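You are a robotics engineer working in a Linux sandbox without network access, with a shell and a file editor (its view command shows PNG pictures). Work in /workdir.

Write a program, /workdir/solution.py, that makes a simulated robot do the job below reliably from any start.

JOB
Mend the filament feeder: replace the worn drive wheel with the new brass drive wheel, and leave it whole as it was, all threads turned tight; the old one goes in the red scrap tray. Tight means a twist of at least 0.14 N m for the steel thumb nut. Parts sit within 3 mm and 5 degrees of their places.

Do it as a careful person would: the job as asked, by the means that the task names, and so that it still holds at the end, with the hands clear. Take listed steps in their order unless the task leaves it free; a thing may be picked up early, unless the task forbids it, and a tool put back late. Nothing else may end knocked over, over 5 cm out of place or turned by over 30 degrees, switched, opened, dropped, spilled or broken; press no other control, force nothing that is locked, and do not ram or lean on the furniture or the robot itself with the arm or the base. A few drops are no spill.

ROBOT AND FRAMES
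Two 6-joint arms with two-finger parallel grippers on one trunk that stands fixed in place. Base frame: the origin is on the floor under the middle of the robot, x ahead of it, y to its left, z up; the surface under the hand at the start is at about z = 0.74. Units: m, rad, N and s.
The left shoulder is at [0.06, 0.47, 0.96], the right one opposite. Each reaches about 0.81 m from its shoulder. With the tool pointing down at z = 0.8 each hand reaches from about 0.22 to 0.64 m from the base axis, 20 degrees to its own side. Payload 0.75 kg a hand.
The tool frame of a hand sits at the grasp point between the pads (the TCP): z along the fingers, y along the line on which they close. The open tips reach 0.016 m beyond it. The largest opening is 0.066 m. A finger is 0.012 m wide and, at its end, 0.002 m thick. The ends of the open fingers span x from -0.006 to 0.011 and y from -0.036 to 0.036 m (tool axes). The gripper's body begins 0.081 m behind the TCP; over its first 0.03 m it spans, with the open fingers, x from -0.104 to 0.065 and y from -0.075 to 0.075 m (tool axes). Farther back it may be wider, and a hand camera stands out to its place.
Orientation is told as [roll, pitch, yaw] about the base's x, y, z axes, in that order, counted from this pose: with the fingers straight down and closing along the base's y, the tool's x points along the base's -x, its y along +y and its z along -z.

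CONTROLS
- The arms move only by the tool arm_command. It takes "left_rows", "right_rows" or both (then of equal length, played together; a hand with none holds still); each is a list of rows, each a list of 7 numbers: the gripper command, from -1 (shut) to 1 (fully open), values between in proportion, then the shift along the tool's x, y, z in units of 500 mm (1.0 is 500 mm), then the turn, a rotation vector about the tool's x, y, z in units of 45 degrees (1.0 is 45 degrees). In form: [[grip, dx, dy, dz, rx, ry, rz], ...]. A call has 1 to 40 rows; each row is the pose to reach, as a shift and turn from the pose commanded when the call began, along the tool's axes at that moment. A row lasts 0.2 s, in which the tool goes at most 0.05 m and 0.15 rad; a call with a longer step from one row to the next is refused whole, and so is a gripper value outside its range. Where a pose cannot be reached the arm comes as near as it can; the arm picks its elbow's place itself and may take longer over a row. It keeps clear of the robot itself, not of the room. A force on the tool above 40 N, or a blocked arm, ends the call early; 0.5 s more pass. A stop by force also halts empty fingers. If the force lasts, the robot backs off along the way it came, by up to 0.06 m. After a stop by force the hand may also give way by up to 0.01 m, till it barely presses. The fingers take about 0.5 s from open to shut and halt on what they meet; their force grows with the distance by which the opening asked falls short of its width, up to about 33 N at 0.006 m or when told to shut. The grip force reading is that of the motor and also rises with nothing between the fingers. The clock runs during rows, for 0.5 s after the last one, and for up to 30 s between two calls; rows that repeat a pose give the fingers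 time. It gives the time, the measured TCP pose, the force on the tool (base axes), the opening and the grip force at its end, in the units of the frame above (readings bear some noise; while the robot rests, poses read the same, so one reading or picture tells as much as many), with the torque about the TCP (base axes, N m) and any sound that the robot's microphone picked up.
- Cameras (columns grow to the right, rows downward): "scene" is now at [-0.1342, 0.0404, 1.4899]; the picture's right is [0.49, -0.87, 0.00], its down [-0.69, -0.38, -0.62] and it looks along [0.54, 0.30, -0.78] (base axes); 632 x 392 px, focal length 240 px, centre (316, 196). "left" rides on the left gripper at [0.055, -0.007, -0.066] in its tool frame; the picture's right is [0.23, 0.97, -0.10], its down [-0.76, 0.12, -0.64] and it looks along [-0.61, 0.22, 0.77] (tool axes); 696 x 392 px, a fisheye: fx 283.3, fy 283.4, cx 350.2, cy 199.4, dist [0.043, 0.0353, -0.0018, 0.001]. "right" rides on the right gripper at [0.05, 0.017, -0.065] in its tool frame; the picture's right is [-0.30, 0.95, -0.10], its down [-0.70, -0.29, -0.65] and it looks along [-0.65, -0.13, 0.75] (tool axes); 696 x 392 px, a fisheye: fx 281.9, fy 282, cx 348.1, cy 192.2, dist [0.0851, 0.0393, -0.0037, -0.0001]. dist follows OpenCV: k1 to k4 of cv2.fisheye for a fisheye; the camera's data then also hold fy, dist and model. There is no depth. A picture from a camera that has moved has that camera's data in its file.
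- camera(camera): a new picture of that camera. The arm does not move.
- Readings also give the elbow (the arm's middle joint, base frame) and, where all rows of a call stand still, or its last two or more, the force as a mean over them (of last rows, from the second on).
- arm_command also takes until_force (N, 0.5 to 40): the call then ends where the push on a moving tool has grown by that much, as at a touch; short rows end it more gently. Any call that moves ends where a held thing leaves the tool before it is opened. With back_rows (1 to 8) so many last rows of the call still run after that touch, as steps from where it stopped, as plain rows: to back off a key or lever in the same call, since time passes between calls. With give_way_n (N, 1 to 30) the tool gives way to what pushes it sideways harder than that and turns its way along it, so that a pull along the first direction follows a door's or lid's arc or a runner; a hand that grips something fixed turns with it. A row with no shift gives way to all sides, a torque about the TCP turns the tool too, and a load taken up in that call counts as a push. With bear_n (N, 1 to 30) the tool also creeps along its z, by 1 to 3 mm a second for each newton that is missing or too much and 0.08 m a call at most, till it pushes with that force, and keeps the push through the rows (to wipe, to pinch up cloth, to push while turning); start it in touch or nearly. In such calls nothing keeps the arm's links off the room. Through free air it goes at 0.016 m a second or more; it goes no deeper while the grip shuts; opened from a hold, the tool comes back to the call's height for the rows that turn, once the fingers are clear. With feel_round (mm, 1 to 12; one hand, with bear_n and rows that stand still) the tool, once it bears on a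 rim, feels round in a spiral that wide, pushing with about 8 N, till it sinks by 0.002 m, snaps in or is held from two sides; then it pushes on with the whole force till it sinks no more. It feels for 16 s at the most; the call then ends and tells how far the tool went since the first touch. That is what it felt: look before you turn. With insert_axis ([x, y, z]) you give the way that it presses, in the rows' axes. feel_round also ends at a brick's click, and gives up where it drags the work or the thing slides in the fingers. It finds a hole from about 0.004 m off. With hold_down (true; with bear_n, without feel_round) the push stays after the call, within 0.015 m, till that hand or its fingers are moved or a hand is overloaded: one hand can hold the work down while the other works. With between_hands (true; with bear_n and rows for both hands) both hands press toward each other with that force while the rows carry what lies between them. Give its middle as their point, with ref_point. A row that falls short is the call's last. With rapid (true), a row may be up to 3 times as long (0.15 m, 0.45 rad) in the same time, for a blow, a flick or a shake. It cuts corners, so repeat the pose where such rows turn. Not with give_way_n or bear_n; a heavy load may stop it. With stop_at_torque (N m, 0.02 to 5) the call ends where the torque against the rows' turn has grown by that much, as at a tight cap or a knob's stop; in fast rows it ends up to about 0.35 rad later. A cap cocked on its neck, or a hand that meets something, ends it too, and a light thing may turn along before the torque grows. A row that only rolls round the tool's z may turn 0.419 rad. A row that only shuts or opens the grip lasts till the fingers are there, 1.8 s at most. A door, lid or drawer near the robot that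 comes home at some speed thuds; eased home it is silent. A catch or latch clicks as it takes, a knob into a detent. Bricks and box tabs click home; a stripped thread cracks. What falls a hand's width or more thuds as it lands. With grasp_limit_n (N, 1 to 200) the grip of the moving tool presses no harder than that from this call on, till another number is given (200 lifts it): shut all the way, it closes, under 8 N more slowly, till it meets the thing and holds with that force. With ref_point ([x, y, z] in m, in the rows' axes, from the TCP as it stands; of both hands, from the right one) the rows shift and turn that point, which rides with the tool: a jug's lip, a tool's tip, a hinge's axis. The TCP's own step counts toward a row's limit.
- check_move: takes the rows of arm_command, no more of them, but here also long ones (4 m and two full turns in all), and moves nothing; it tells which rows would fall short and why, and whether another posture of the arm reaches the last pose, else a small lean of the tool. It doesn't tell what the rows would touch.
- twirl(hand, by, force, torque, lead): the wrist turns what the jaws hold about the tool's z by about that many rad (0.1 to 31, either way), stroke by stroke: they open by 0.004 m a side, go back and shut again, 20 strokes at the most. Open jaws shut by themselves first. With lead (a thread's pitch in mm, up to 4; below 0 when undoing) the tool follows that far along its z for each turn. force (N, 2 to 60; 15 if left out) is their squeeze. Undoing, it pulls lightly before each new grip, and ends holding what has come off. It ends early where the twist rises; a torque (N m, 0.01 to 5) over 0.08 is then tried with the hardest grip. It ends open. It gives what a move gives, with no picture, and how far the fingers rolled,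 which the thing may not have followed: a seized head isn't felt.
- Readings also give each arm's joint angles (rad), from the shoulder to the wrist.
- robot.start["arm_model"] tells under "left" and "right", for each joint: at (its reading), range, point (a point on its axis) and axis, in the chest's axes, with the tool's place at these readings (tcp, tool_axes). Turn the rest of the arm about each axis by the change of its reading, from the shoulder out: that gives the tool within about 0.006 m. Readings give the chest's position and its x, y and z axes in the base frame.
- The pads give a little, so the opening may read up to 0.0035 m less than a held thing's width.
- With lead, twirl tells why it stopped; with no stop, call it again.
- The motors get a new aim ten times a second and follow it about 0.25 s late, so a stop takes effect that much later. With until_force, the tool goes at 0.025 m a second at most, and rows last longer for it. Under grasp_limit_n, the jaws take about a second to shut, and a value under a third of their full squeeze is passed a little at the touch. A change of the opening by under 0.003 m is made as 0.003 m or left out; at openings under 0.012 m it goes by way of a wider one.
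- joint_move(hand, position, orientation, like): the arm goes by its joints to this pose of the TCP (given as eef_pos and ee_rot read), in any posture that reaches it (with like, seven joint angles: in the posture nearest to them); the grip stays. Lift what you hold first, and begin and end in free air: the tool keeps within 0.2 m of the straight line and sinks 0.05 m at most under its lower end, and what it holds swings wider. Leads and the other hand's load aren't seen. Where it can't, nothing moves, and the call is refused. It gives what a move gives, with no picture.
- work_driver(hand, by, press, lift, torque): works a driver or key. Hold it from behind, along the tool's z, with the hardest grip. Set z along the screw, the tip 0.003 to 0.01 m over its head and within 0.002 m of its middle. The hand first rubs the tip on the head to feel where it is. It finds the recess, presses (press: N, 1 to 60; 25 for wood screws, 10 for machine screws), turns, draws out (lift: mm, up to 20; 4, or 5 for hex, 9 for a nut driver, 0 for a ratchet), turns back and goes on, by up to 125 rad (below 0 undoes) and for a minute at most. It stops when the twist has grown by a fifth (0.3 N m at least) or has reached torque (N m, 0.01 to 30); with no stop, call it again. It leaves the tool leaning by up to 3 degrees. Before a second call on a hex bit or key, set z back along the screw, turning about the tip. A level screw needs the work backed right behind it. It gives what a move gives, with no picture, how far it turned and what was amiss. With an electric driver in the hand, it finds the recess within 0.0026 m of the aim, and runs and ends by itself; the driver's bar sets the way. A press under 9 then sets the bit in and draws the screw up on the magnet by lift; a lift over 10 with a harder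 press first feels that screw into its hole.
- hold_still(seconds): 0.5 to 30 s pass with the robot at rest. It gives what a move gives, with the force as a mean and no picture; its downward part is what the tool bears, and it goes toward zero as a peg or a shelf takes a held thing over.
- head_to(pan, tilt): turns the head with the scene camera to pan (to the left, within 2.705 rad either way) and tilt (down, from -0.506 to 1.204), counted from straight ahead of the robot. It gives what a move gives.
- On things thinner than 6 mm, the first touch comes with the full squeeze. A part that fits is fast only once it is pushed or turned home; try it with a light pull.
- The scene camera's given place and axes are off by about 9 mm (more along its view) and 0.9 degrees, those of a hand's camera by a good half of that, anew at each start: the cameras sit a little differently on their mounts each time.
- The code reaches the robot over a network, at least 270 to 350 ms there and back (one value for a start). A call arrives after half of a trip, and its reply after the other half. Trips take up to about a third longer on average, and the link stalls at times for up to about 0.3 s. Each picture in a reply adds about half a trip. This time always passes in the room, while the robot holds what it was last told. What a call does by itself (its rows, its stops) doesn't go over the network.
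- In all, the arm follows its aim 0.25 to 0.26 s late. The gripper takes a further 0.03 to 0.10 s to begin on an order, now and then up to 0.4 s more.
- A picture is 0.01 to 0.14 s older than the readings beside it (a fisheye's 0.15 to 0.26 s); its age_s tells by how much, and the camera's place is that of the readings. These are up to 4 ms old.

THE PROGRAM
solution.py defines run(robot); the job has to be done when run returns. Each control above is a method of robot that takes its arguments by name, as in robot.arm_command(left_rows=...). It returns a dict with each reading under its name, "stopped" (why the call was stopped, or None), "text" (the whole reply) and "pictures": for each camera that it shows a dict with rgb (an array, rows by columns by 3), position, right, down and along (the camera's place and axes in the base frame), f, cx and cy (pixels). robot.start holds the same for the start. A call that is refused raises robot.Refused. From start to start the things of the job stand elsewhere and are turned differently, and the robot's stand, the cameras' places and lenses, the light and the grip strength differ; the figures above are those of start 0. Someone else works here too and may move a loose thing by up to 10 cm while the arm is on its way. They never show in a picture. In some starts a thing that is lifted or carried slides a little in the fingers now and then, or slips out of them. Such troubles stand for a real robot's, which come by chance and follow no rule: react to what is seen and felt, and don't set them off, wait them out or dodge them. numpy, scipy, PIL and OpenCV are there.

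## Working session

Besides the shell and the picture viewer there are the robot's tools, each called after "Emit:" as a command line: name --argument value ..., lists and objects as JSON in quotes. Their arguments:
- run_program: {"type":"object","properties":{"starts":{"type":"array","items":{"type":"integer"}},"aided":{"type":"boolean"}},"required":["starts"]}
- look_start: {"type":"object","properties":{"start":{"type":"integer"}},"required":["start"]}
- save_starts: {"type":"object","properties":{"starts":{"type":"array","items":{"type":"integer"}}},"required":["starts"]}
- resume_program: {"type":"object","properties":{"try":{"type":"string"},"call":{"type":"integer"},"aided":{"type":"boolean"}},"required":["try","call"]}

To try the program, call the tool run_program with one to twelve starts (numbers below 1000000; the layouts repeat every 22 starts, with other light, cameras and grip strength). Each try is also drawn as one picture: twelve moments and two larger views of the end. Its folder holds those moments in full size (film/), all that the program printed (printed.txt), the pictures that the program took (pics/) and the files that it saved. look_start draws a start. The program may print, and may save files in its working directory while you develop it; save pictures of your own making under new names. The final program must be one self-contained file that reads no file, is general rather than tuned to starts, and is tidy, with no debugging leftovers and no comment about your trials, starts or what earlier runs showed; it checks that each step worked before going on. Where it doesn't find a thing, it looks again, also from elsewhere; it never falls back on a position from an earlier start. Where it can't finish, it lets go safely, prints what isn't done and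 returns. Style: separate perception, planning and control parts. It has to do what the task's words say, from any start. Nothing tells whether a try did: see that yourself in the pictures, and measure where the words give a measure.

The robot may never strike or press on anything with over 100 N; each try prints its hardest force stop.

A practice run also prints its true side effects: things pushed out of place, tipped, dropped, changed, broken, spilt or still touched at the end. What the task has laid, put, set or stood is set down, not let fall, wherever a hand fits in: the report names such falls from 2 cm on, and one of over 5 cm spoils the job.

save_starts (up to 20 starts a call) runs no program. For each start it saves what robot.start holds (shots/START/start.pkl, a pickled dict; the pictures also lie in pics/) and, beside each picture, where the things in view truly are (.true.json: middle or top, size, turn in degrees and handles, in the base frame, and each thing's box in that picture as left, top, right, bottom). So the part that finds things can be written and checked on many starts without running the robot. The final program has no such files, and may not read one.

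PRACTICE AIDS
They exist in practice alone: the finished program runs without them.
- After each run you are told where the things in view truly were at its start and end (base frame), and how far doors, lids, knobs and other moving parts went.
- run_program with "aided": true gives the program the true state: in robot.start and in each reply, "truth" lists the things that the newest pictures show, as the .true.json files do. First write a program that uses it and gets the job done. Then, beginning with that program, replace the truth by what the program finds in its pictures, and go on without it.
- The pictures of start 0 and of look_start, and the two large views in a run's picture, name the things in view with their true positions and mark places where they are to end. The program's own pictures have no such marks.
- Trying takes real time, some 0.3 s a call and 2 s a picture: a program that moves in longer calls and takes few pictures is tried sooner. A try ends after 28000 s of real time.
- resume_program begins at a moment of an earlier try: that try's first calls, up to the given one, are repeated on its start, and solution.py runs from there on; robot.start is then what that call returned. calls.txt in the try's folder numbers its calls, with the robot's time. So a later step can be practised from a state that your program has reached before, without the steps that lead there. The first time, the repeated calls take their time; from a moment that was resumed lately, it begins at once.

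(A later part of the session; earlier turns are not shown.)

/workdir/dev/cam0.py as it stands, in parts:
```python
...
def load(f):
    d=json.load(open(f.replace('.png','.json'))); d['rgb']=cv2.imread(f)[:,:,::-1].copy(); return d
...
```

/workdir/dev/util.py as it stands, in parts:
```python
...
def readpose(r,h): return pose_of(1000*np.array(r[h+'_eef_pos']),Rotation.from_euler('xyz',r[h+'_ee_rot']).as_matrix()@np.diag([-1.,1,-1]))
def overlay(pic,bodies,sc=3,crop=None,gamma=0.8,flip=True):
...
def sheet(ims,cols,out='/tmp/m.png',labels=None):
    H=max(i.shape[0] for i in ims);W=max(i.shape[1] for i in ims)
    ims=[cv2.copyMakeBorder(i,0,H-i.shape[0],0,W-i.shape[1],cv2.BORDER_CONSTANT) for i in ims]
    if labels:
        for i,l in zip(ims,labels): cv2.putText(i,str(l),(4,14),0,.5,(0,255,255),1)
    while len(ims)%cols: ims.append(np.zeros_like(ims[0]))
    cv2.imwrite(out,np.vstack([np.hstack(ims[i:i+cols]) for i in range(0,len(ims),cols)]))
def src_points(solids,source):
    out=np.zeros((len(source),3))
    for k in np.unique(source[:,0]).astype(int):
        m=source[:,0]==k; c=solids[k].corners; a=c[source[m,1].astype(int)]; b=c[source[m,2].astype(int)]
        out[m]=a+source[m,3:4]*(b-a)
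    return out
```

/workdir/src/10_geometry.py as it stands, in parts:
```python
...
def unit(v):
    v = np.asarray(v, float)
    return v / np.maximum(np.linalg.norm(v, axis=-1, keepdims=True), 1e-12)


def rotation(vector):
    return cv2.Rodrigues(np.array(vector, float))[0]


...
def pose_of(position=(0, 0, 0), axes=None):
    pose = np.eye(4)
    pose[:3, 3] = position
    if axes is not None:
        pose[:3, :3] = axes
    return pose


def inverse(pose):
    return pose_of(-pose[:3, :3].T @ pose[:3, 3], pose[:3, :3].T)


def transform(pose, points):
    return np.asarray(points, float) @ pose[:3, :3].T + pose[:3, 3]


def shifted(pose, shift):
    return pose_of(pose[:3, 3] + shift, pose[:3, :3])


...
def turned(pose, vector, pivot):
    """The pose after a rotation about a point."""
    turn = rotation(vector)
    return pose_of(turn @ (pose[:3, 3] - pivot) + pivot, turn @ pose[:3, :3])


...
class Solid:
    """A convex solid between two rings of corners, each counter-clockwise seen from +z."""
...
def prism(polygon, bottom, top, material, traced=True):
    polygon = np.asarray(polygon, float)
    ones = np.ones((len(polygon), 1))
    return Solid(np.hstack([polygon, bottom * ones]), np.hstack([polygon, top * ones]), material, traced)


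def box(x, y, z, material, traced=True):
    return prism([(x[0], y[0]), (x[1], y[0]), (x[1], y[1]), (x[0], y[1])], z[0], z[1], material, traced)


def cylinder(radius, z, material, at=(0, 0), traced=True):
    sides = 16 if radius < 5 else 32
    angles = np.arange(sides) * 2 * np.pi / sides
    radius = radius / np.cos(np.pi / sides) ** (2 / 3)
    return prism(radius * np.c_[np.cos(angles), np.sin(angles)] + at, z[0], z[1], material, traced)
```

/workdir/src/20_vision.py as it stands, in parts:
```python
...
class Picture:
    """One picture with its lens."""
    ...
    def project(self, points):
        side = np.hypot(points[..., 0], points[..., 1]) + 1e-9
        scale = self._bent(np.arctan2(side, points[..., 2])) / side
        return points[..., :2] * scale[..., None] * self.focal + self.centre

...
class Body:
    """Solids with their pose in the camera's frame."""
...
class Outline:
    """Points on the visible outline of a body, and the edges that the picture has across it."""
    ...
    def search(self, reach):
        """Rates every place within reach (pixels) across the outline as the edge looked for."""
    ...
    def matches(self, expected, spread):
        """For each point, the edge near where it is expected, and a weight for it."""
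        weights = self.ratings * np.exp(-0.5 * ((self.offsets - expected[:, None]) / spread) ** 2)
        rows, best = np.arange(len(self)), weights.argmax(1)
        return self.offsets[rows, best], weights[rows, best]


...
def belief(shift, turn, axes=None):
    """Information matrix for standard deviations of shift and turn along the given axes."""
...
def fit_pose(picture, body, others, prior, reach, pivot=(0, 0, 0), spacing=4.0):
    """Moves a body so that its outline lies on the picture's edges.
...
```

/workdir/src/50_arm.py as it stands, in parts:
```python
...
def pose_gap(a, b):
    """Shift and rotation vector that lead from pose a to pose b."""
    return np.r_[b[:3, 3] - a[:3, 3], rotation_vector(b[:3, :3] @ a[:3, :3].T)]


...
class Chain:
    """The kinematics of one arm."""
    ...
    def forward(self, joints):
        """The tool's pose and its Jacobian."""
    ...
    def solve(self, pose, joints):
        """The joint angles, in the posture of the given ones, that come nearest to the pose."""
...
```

```bash
cd /workdir && cat > /tmp/t.py <<'E'
for f in ['src/10_geometry.py','src/20_vision.py','dev/util.py']: exec(open(f).read())
D=pickle.load(open('runs/006_start0/views.pkl','rb'))
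ims=[cv2.resize(np.ascontiguousarray(d[2]['rgb'][::-1,::-1,::-1]),None,fx=.62,fy=.62,interpolation=cv2.INTER_AREA) for d in D]
sheet(ims,4,labels=range(len(D)))
E
python3 /tmp/t.py
```

```text
(no output)
```

View /tmp/m.png

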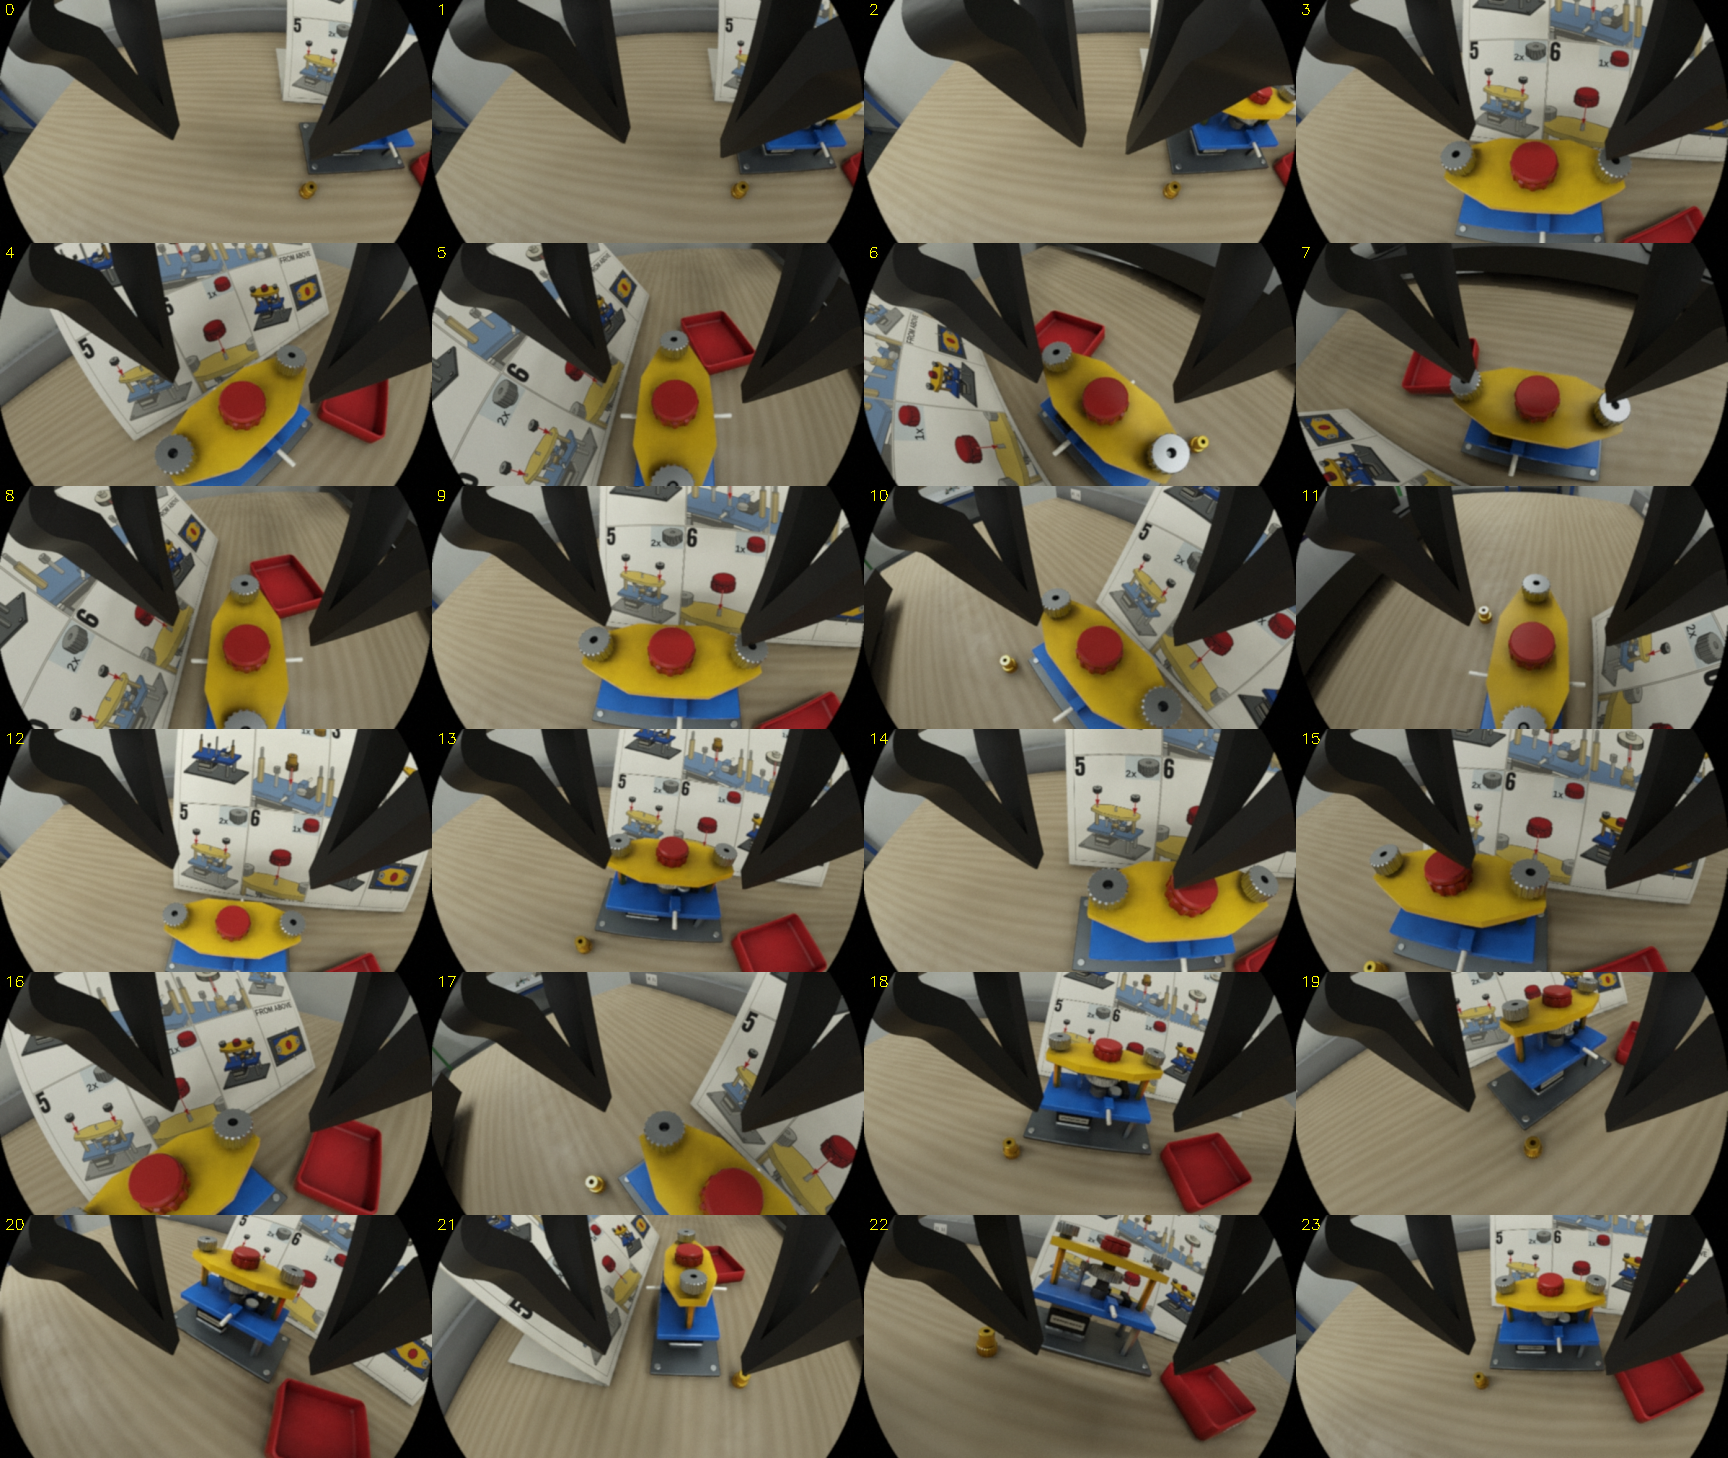

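```bash
cd /workdir && cat > dev/pm.py <<'E'
# parametric models for bundle adjustment
def fingers(gap,p=None):
    p=p or dict(x0=-1.9,x1=8.0,t=1.6,X0=-12.2,X1=14.1,Tn=12.0,dy=0.,dY=2.84,zt=16.)
    out=[]
    for sg in (1,-1):
        h=gap/2+p['dy'];H=gap/2+p['dY']
        def ring(x0,x1,y0,y1,z):
            a=np.array([(x0,y0,z),(x1,y0,z),(x1,y1,z),(x0,y1,z)])*[1,sg,1]
            return a if sg>0 else a[::-1]
        tip=ring(p['x0'],p['x1'],h,h+p['t'],p['zt']); mid=ring(p['X0'],p['X1'],H,H+p['Tn'],-14)
        out.append(Solid(mid,tip,'finger'))
        out.append(Solid(ring(-32,26,H+2,H+30,-50),ring(p['X0']-.5,p['X1']+.5,H-.3,H+p['Tn']+1,-13),'finger',False))
    return out
FP=dict(bx=78.6,by=43.8,bz=4.4,px=60.,py=33.,pz0=46.,cx=59.,cy=25.,cx2=25.7,cy2=11.8,cz0=93.,cz1=101.,su=48.,pr=4.,nr=10.5,nz0=106.,nz1=115.,ncr=6.,hr=13.5,hz0=104.,hz1=116.,tu=10.7,tz=56.,tr=2.2,tv=49.,k0=4.7,k1=14.9,kv0=16.6,kv1=32.8,kz=63.)
def feeder(p):
    S=[box((-p['bx'],p['bx']),(-p['by'],p['by']),(0,p['bz']),'dark'),
       box((-p['px'],p['px']),(-p['py'],p['py']),(p['pz0'],54),'blue'),
       prism([(p['cx'],-p['cy2']),(p['cx'],p['cy2']),(p['cx2'],p['cy']),(-p['cx2'],p['cy']),(-p['cx'],p['cy2']),(-p['cx'],-p['cy2']),(-p['cx2'],-p['cy']),(p['cx2'],-p['cy'])],p['cz0'],p['cz1'],'yellow'),
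       cylinder(p['hr'],(p['hz0'],p['hz1']),'red'),
       box((-44,-1),(-21,21),(4,46),'dark',False),cylinder(17.5,(76,86),'white',traced=False),cylinder(9,(54,93),'dark',traced=False)]
    for s in (1,-1):
        S+=[cylinder(p['pr'],(54,p['cz0']),'brass',(s*p['su'],0)),cylinder(p['nr'],(p['nz0'],p['nz1']),'steel',(s*p['su'],0)),cylinder(6,(101,p['nz0']),'steel',(s*p['su'],0),False)]
        S+=[box((p['k0'],p['k1']),sorted((s*p['kv0'],s*p['kv1'])),(54,p['kz']),'blue')]
        a=np.arange(8)*np.pi/4; v=sorted((s*p['kv1'],s*p['tv']))
        S+=[Solid(*[np.c_[p['tu']+p['tr']*np.cos(a),np.full(8,y),p['tz']-p['tr']*np.sin(a)] for y in v],'white')]
    return S
def scaled(pose,k):
    return pose
E
cat > dev/ba1.py <<'E'
for f in ['src/10_geometry.py','src/20_vision.py','src/50_arm.py','dev/util.py','dev/pm.py']: exec(open(f).read())
TR={0:([479.4,227.7,740],-83.3,1.0),8:([507.7,199,745],-85.5,.96),4:([489,170.7,733],-86.2,.99)}
V=[]
for s,(c,yaw,k) in TR.items():
    D=pickle.load(open(f'runs/006_start{s}/views.pkl','rb'))
    W=pose_of(c,rotation([0,0,np.radians(yaw)]))
    told=inverse(Picture(D[0][2]).told_pose)@readpose(D[0][1],'left')
    pic=Picture(D[0][2])
    fits=[fit_pose(pic,Body(fingers(66),shifted(told,[0,0,d])),[],belief(3,.005),30) for d in (-15,-10,-5,0,5,10,15)]
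    M=max(fits,key=lambda f:f.support); print(s,'mount',inverse(M.pose)[:3,3],[round(f.support,2) for f in fits]); M=M.pose
    E=np.eye(4)
    for i,(tag,r,shot,tr) in enumerate(D):
        if i<3: continue
        pic=Picture(shot); rd=readpose(r,'left'); g=M@inverse(rd)@W; g[:3,3]/=k
        Mk=M.copy()
        oth=[Body(fingers(66),M)]
        f=max((fit_pose(pic,Body(feeder(FP),shifted(g,unit(g[:3,3]+g[:3,2]*100)*d)),oth,belief(10,.05),35,(0,0,100)) for d in (-10,0,10)),key=lambda f:f.count)
        V.append(dict(s=s,i=i,pic=pic,pose=f.pose,M=M,rd=rd,r=r,W=W,k=k,tag=tag))
        print(s,i,round(f.support,2),f.count,end=' | ')
    print()
pickle.dump([{k:v for k,v in d.items()} for d in V],open('/tmp/V.pkl','wb'))
sheet([overlay(v['pic'],[Body(feeder(FP),v['pose']),Body(fingers(66),v['M'])],1.2) for v in [V[i] for i in (0,3,12,15,18,19)]],2)
E
time python3 dev/ba1.py
```

```text
0 mount [ 47.03  -4.51 -54.85] [0.87, 0.88, 0.62, 0.43, 0.42, 0.4, 0.4]
0 3 0.73 277 | 0 4 0.74 280 | 0 5 0.81 216 | 0 6 0.67 255 | 0 7 0.67 271 | 0 8 0.78 207 | 0 9 0.7 268 | 0 10 0.59 202 | 0 11 0.66 184 | 0 12 0.73 199 | 0 13 0.76 272 | 0 14 0.68 255 | 0 15 0.55 218 | 0 16 0.68 178 | 0 17 0.72 177 | 0 18 0.78 265 | 0 19 0.72 251 | 0 20 0.71 245 | 0 21 0.62 208 | 0 22 0.7 301 | 0 23 0.79 259 | 
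8 mount [ 40.36 -15.75 -63.76] [0.84, 0.86, 1.0, 1.0, 1.0, 0.49, 0.24]
8 3 0.81 263 | 8 4 0.87 273 | 8 5 0.91 277 | 8 6 0.76 256 | 8 7 0.76 257 | 8 8 0.91 278 | 8 9 0.82 257 | 8 10 0.78 250 | 8 11 0.74 232 | 8 12 0.85 210 | 8 13 0.85 279 | 8 14 0.75 203 | 8 15 0.76 260 | 8 16 0.79 186 | 8 17 0.83 172 | 8 18 0.79 264 | 8 19 0.81 272 | 8 20 0.77 261 | 8 21 0.74 212 | 8 22 0.7 279 | 8 23 0.85 236 | 
4 mount [ 50.13 -17.43 -73.19] [0.46, 0.47, 0.48, 0.84, 1.0, 1.0, 1.0]
4 3 0.84 256 | 4 4 0.86 243 | 4 5 0.89 270 | 4 6 0.77 260 | 4 7 0.78 257 | 4 8 0.88 265 | 4 9 0.83 254 | 4 10 0.79 236 | 4 11 0.79 253 | 4 12 0.88 178 | 4 13 0.83 294 | 4 14 0.75 216 | 4 15 0.73 235 | 4 16 0.78 150 | 4 17 0.84 176 | 4 18 0.82 299 | 4 19 0.78 287 | 4 20 0.78 291 | 4 21 0.69 232 | 4 22 0.71 301 | 4 23 0.84 264 | 
real	0m10.059s
user	0m18.701s
sys	0m0.723s
```

View /tmp/m.png

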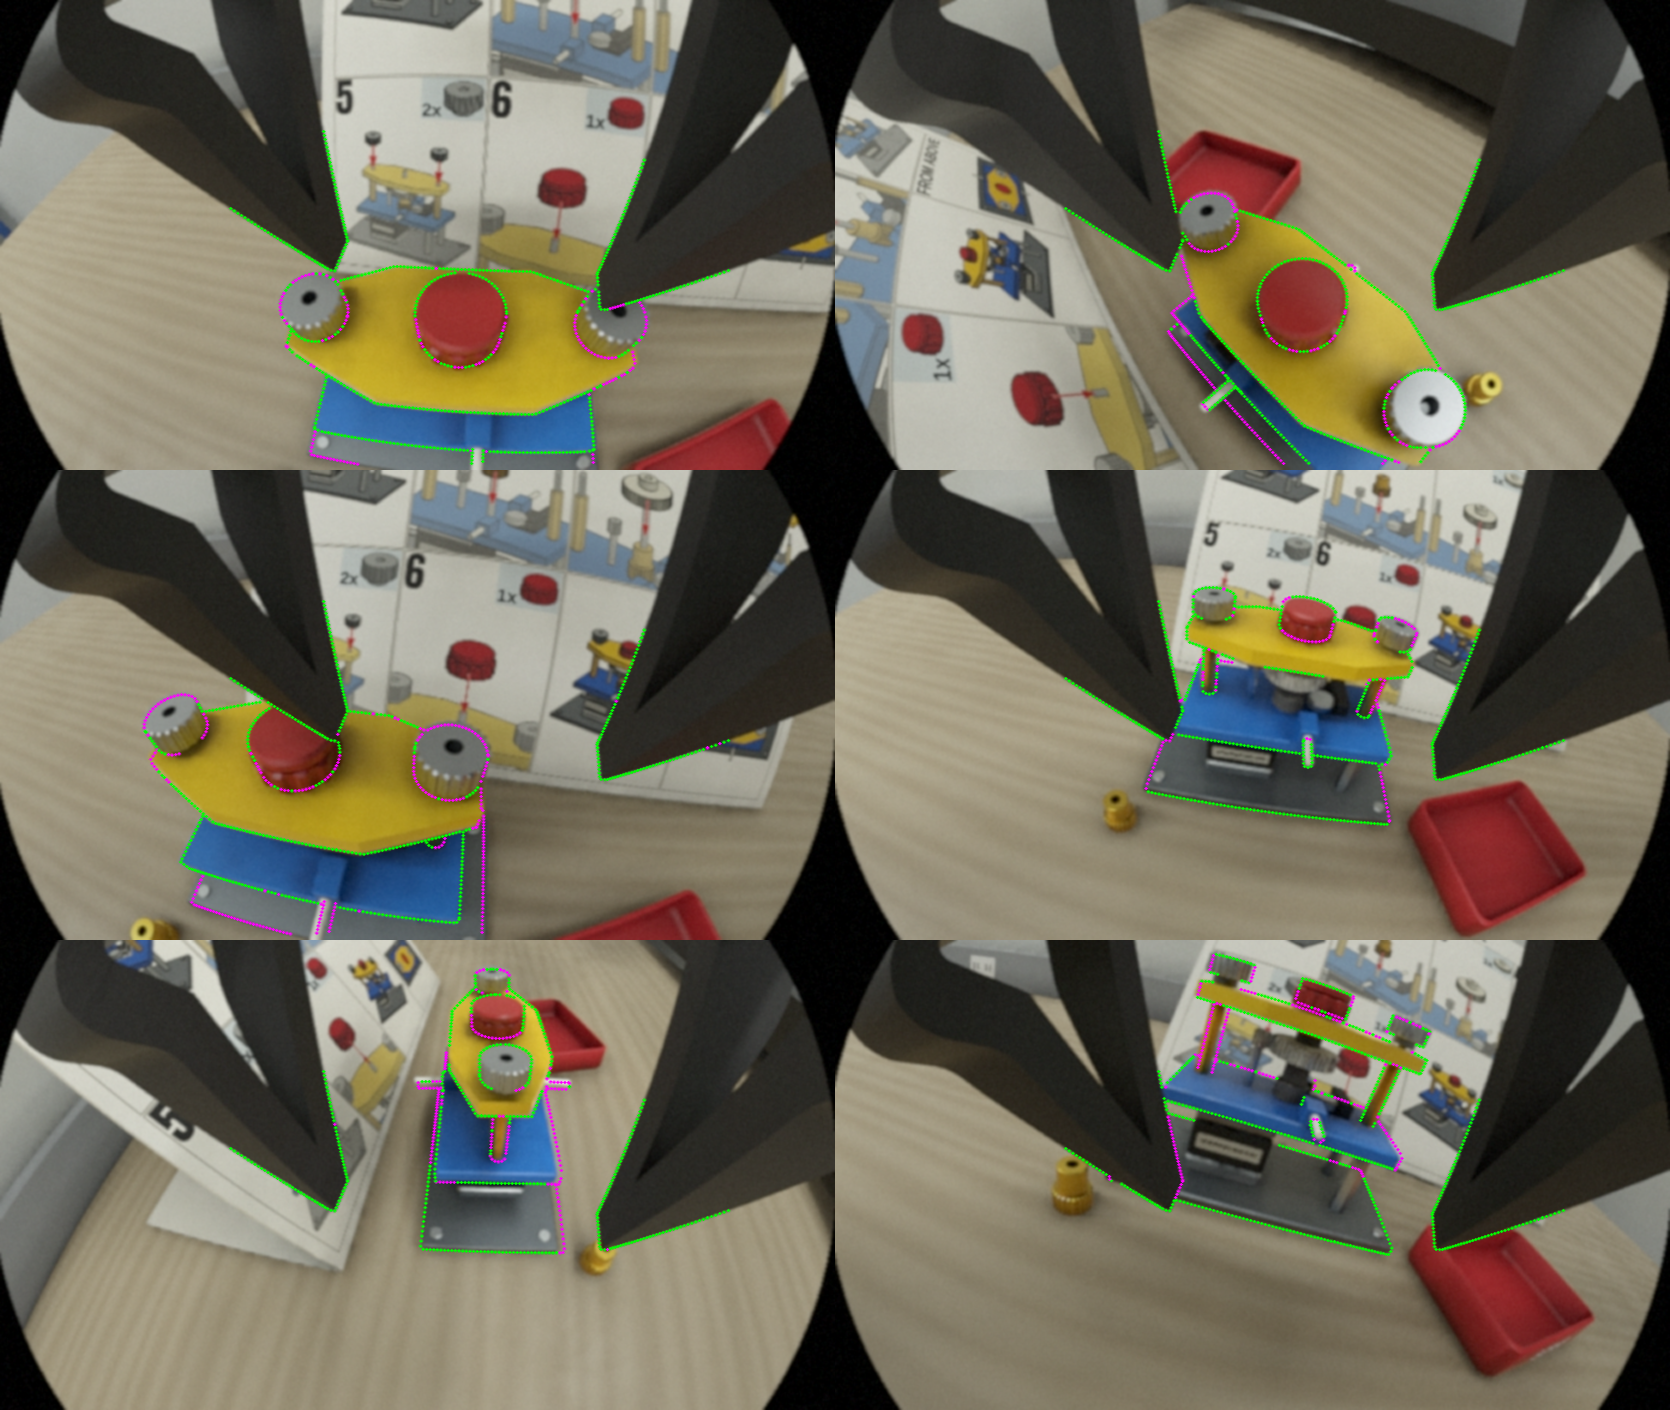

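```bash
cd /workdir && cat > dev/balib.py <<'E'
def bundle(V,model,P,fixed=(),sched=((6,3),(5,2),(4,1.5),(3,1),(3,.8),(3,.7)),sig=2.0,spacing=5,verbose=True):
    """V: dicts with pic, pose, others; model(p,v)->solids"""
    keys=[k for k in P if k not in fixed]; P=dict(P); p0=np.array([P[k] for k in keys],float)
    for reach,spread in sched:
        H=np.eye(len(keys))/sig**2; b=-(np.array([P[k] for k in keys])-p0)/sig**2; keep=[];rr=[]
        cache={}
        for v in V:
            kk=v.get('state',0)
            if kk not in cache: cache[kk]=(model(P,v),[model({**P,k:P[k]+.01},v) for k in keys])
            S,Sd=cache[kk]
            o=Outline(v['pic'],Body(S,v['pose']),v['others'],spacing).search(reach)
            f,w=o.matches(np.zeros(len(o)),spread); w=w/spread**2*.3
            seen=transform(v['pose'],o.points); px=v['pic'].project(seen); c=seen.mean(0)
            sl=np.stack([((v['pic'].project(seen+.01*e)-px)*o.normals).sum(1)/.01 for e in np.eye(3)],1)
            A=np.hstack([sl,np.cross(seen-c,sl)]); slo=sl@v['pose'][:3,:3]
            B=np.stack([((src_points(s,o.source)-o.points)*slo).sum(1)/.01 for s in Sd],1)
            Ai=np.linalg.inv(A.T@(A*w[:,None])+v.get('prior',1e-6*np.eye(6))); AB=A.T@(B*w[:,None]); Af=A.T@(w*f)
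            H+=B.T@(B*w[:,None])-AB.T@Ai@AB; b+=B.T@(w*f)-AB.T@Ai@Af; keep.append((Ai,AB,Af,c)); rr.append(f[w>0.02])
        d=np.linalg.solve(H,b)
        for k,x in zip(keys,d): P[k]+=x
        for v,(Ai,AB,Af,c) in zip(V,keep):
            st=Ai@(Af-AB@d); v['pose']=shifted(turned(v['pose'],st[3:],c),st[:3])
        if verbose: print(spread,'rms',np.sqrt(np.mean(np.concatenate(rr)**2)).round(2),end='; ')
    sd=np.sqrt(np.diag(np.linalg.inv(H)))
    print('\n'+', '.join(f'{k}={P[k]:.2f}' for k in P)); print('sd',' '.join(f'{k}:{s:.2f}' for k,s in zip(keys,sd) if s>.15))
    return P
E
cat > dev/ba2.py <<'E'
for f in ['src/10_geometry.py','src/20_vision.py','src/50_arm.py','dev/util.py','dev/pm.py','dev/balib.py']: exec(open(f).read())
V=pickle.load(open('/tmp/V.pkl','rb'))
for v in V: v['others']=[Body(fingers(66),v['M'])]
P=bundle(V,lambda p,v:feeder(p),FP,fixed=('su','ncr'),sched=((6,3),(5,2),(5,2),(4,1.5),(4,1.5),(3,1),(3,1),(3,.8),(3,.7)))
pickle.dump((V,P),open('/tmp/V2.pkl','wb'))
sheet([overlay(v['pic'],[Body(feeder(P),v['pose'])],2.4,(170,60,560,392)) for v in [V[i] for i in (0,12,18,19)]],2)
E
time python3 dev/ba2.py
```

```text
3 rms 0.89; 2 rms 0.64; 2 rms 0.59; 1.5 rms 0.59; 1.5 rms 0.58; 1 rms 0.56; 1 rms 0.56; 0.8 rms 0.53; 0.7 rms 0.51; 
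bx=79.74, by=41.61, bz=5.31, px=59.43, py=31.69, pz0=46.34, cx=58.87, cy=24.98, cx2=25.00, cy2=10.92, cz0=92.87, cz1=101.10, su=48.00, pr=4.05, nr=10.57, nz0=105.87, nz1=114.76, ncr=6.00, hr=13.71, hz0=102.20, hz1=114.34, tu=9.89, tz=59.25, tr=2.01, tv=49.72, k0=5.26, k1=14.84, kv0=15.81, kv1=31.96, kz=62.34
sd bz:0.22 nz0:0.16 tz:0.16 k0:0.41 k1:0.55 kv0:0.86 kz:0.60
real	0m7.343s
user	0m6.923s
sys	0m0.497s
```

View /tmp/m.png

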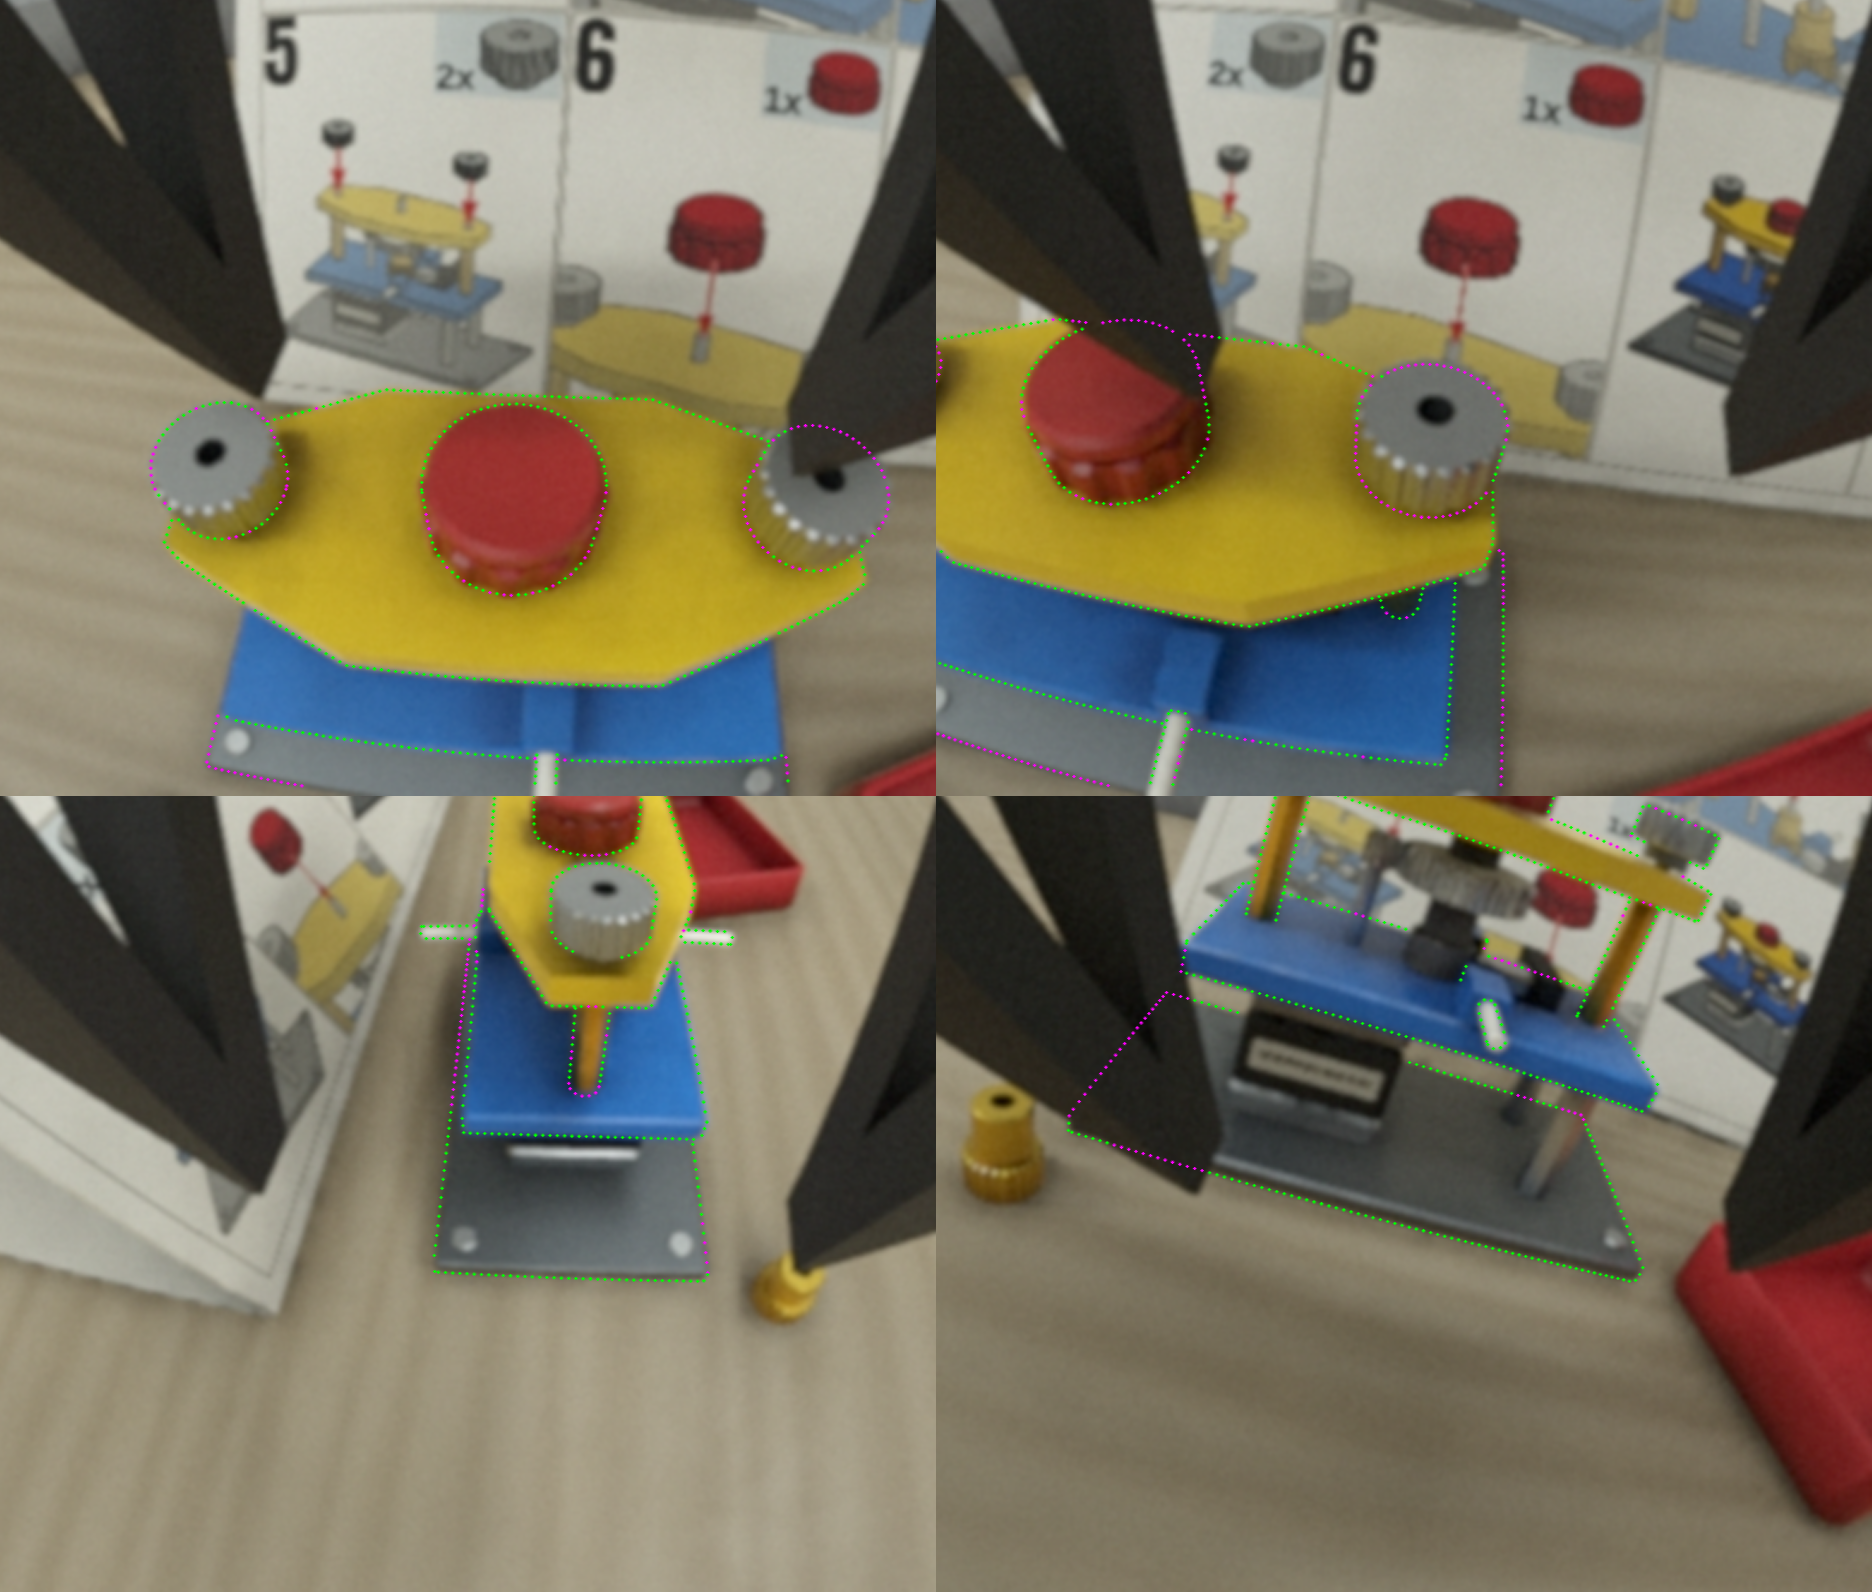

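```bash
cd /workdir && cat > dev/err1.py <<'E'
for f in ['src/10_geometry.py','src/20_vision.py','src/50_arm.py','dev/util.py','dev/pm.py','dev/balib.py']: exec(open(f).read())
V,P=pickle.load(open('/tmp/V2.pkl','rb'))
for s in (0,4,8):
    st=pickle.load(open(f'shots/{s}/start.pkl','rb')); ch=Chain(st,'left')
    U=[v for v in V if v['s']==s]
    for v in U: v['q']=ch.solve(v['rd'],np.array(v['r']['left_joint angles'])[ch.used])
    def true(v,x):
        M=shifted(turned(v['M'],x[4:7]/1000,np.zeros(3)),x[1:4]); F=v['pose'].copy(); F[:3,3]*=x[0]
        W=pose_of(v['W'][:3,3]+x[7:10],rotation([0,0,x[10]/1000])@v['W'][:3,:3])
        return W@inverse(F)@M
    def res(x):
        r=[]
        for v in U:
            T=true(v,x); Pm=ch.forward(v['q']+x[11:17]/1000)[0]
            r.append(pose_gap(Pm,T)*[1,1,1,200,200,200])
        return np.r_[np.ravel(r),x[1:4]/.3,x[4:7]/3,x[7:10]/.3,x[10]/5,x[11:]/100]
    x=np.zeros(17);x[0]=U[0]['k']; x=least_squares(res,x).x
    print(s,'k',x[0].round(4),'dM',x[1:7],'dW',x[7:11],'dq',x[11:],'rms',res(x)[:6*len(U)].reshape(-1,6).std(0))
    if s==0 or 1:
      for v in U[:21 if s==0 else 9]:
        T=true(v,x); print(v['i'],'pose',pose_gap(v['rd'],T)*[1,1,1,1e3,1e3,1e3],'dq',(ch.solve(T,v['q'])-v['q'])*1000,'q',v['q'][[1,2,4,5]])
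E
time python3 dev/err1.py
```

```text
0 k 0.9975 dM [-0.07 -0.23 -0.08 -4.83 -0.21 -0.2 ] dW [-0.11  0.05 -0.04  0.99] dq [ 14.89   6.88  -9.04 -38.84   8.87  29.21] rms [0.47 0.44 0.24 0.73 0.64 0.53]
3 pose [  0.64  -0.6   -0.37  33.86 -10.03  -0.31] dq [ 14.78   8.76 -13.37 -37.92  13.64  27.53] q [0.49 1.44 1.16 0.53]
4 pose [  0.25  -0.31  -0.51  31.21 -17.24  -0.99] dq [ 15.27   2.54  -2.12 -39.44   0.93  28.23] q [ 0.49  1.44  1.16 -0.27]
5 pose [  0.38  -0.84  -0.85  42.23 -15.24   4.58] dq [ 19.71   9.11 -11.9  -48.75  12.12  41.08] q [ 0.49  1.44  1.17 -1.08]
6 pose [ 0.81 -1.02 -0.93 40.87 -8.86 -0.27] dq [ 17.65  13.58 -19.48 -43.52  19.61  32.23] q [ 0.49  1.44  1.17 -1.88]
7 pose [ 1.   -0.08 -0.6  28.59 -5.8  -0.44] dq [ 10.66   9.75 -14.29 -30.38  14.35  20.5 ] q [ 0.49  1.44  1.16 -2.48]
8 pose [  0.57  -0.72  -0.3   38.86 -17.03   3.59] dq [ 18.46   6.68  -9.7  -46.98   9.08  38.34] q [ 0.49  1.44  1.16 -1.08]
9 pose [ 0.86 -0.25 -0.4  30.28 -9.43  0.86] dq [ 12.53   7.98 -11.96 -34.14  11.55  25.17] q [0.49 1.44 1.16 0.52]
10 pose [  0.53  -0.5   -0.41  33.04 -13.41   1.45] dq [ 15.24   6.25  -8.8  -39.42   8.34  30.46] q [0.48 1.45 1.15 1.33]
11 pose [  0.55  -0.04  -0.7   29.73 -13.    -2.94] dq [ 12.97   4.92  -5.63 -35.64   4.79  22.53] q [0.49 1.45 1.16 2.12]
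12 pose [ 2.06 -0.37 -0.54 28.76 -9.43  0.19] dq [ 11.1   11.36 -16.53 -32.39  11.78  19.25] q [0.41 1.42 1.22 0.53]
13 pose [  0.59  -0.66  -0.95  27.63 -11.72  -4.67] dq [ 14.69   7.03  -7.39 -39.13   6.61  28.15] q [0.23 1.81 0.9  0.59]
14 pose [  0.31  -0.49  -0.19  33.53 -12.72  -1.24] dq [ 16.14   3.65  -4.96 -38.78   4.65  30.4 ] q [0.46 1.52 1.16 0.43]
15 pose [ 0.53 -1.37 -0.77 30.26 -5.72  0.88] dq [ 13.45  12.15 -19.43 -36.36  20.45  28.76] q [0.49 1.49 0.96 0.61]
16 pose [ -0.02  -1.1   -1.04  29.92 -14.24  -2.04] dq [ 15.36   6.62  -7.89 -41.81   7.45  30.07] q [ 0.49  1.48  0.97 -0.19]
17 pose [  0.62  -0.16  -0.23  31.31 -13.14  -1.57] dq [ 14.4    3.25  -4.27 -36.95   2.85  27.58] q [0.46 1.52 1.16 1.23]
18 pose [ -0.07  -1.02  -0.5   20.09  -7.28 -12.51] dq [ 11.74   5.16  -6.73 -32.68   8.08  19.68] q [0.14 2.08 0.62 0.64]
19 pose [  1.83   0.52  -0.33  30.36  -7.68 -12.84] dq [ 13.13   8.05 -10.59 -38.12   9.56  23.11] q [ 0.23  1.98  0.92 -0.25]
20 pose [ -0.26  -1.6   -0.67  26.69 -14.32  -2.61] dq [ 17.32   7.7  -10.53 -43.78  11.63  39.24] q [0.31 1.84 0.79 1.26]
21 pose [ 0.24 -0.85 -0.68 38.35 -3.48  0.84] dq [ 18.96   7.08  -8.6  -42.29   9.84  38.97] q [ 0.39  1.66  1.09 -1.29]
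22 pose [ -2.88  -3.82  -1.18  12.25  -2.01 -18.77] dq [ 16.42   4.42  -4.2  -81.6    5.75  73.87] q [0.22 2.31 0.1  0.61]
23 pose [  1.02   0.05  -0.6   30.77 -17.76  -0.72] dq [ 16.15   6.34  -6.72 -39.78   6.15  33.87] q [0.23 1.83 1.08 0.66]
4 k 0.9918 dM [ 0.24 -0.04 -0.03 -1.32 -3.56 -5.  ] dW [ 0.07 -0.01  0.   -5.11] dq [  2.58   0.27  -0.01  -2.79  -4.43 -10.39] rms [0.34 0.35 0.27 0.43 0.71 0.33]
3 pose [  0.23  -0.94  -0.06   0.34  -2.93 -15.1 ] dq [  1.7    1.14  -1.73  -1.37  -1.62 -13.03] q [0.63 1.23 1.24 0.61]
4 pose [  0.09  -1.41   0.31   1.58  -8.9  -10.84] dq [ 4.4  -1.69  2.21 -6.41 -6.92 -4.59] q [ 0.63  1.23  1.23 -0.19]
5 pose [ -0.18  -0.98  -0.25  -3.78 -10.94 -13.87] dq [  2.71  -6.21  12.35  -2.74 -17.3  -10.35] q [ 0.63  1.22  1.24 -0.99]
6 pose [  0.1   -1.47  -0.52   0.94  -5.05 -11.96] dq [ 3.46  1.34 -0.45 -3.49 -4.51 -7.5 ] q [ 0.63  1.22  1.24 -1.79]
7 pose [  0.61  -1.03  -0.28  -1.3    0.17 -15.68] dq [  0.19   3.85  -5.86   2.09   1.4  -16.09] q [ 0.63  1.22  1.24 -2.39]
8 pose [ -0.38  -0.9   -0.25  -1.15 -10.21 -12.36] dq [  3.53  -5.48  10.92  -4.72 -14.47  -7.51] q [ 0.63  1.22  1.24 -0.99]
9 pose [  0.2   -1.25   0.47   0.53  -3.04 -14.97] dq [  2.33   1.15  -3.6   -1.67   0.25 -12.19] q [0.63 1.22 1.24 0.61]
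10 pose [ -0.    -0.68  -0.27  -1.03  -8.77 -14.25] dq [  2.4   -3.89   8.14  -3.69 -12.04 -10.84] q [0.62 1.23 1.24 1.4 ]
11 pose [  0.41  -0.67  -0.18  -2.03  -1.04 -13.24] dq [ -0.03   1.37  -1.75   1.78  -1.63 -13.78] q [0.63 1.22 1.24 2.21]
8 k 0.9602 dM [-0.18 -0.19 -0.06 -4.93  0.83  1.54] dW [-0.09  0.02 -0.03  4.59] dq [-8.13  1.1   0.51 14.19  4.75 -0.64] rms [0.34 0.33 0.14 0.41 0.71 0.29]
3 pose [-0.03  1.51 -0.55 -8.73 17.51 10.77] dq [-8.71  5.31 -7.75 17.11 12.97 -2.18] q [0.63 1.2  1.27 0.54]
4 pose [-0.25  2.13 -0.6  -9.34 10.17 11.98] dq [-8.23 -1.45  4.54 13.68  0.81  0.28] q [ 0.62  1.2   1.27 -0.26]
5 pose [-0.32  1.79 -0.83 -7.    8.39 11.5 ] dq [-6.46 -1.06  4.66 10.54 -0.01  2.39] q [ 0.62  1.2   1.27 -1.06]
6 pose [-0.09  1.14 -0.98 -5.45 14.06 11.91] dq [-6.23  5.28 -6.21 12.16 10.18  2.67] q [ 0.62  1.2   1.27 -1.85]
7 pose [ 0.19  1.84 -0.65 -8.46 17.92  9.87] dq [-9.48  5.84 -8.36 17.15 13.57 -3.79] q [ 0.62  1.2   1.27 -2.46]
8 pose [-0.44  1.67 -0.66 -5.52  7.7  11.29] dq [-5.52 -1.26  4.39  8.83  0.62  3.56] q [ 0.63  1.2   1.27 -1.06]
9 pose [-0.02  1.7  -0.48 -7.65 13.96 10.11] dq [-7.95  3.03 -3.9  14.22  8.94 -1.32] q [0.62 1.21 1.26 0.55]
10 pose [ -0.43   2.19  -0.69 -11.34   6.67   9.75] dq [-8.13 -5.02 11.32 13.73 -6.41 -1.92] q [0.62 1.2  1.26 1.34]
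11 pose [ -0.06   2.11  -0.74 -10.11  12.2   10.48] dq [-9.06  0.3   1.95 15.54  3.05 -2.43] q [0.62 1.2  1.27 2.14]
real	0m2.743s
user	0m2.675s
sys	0m0.135s
```

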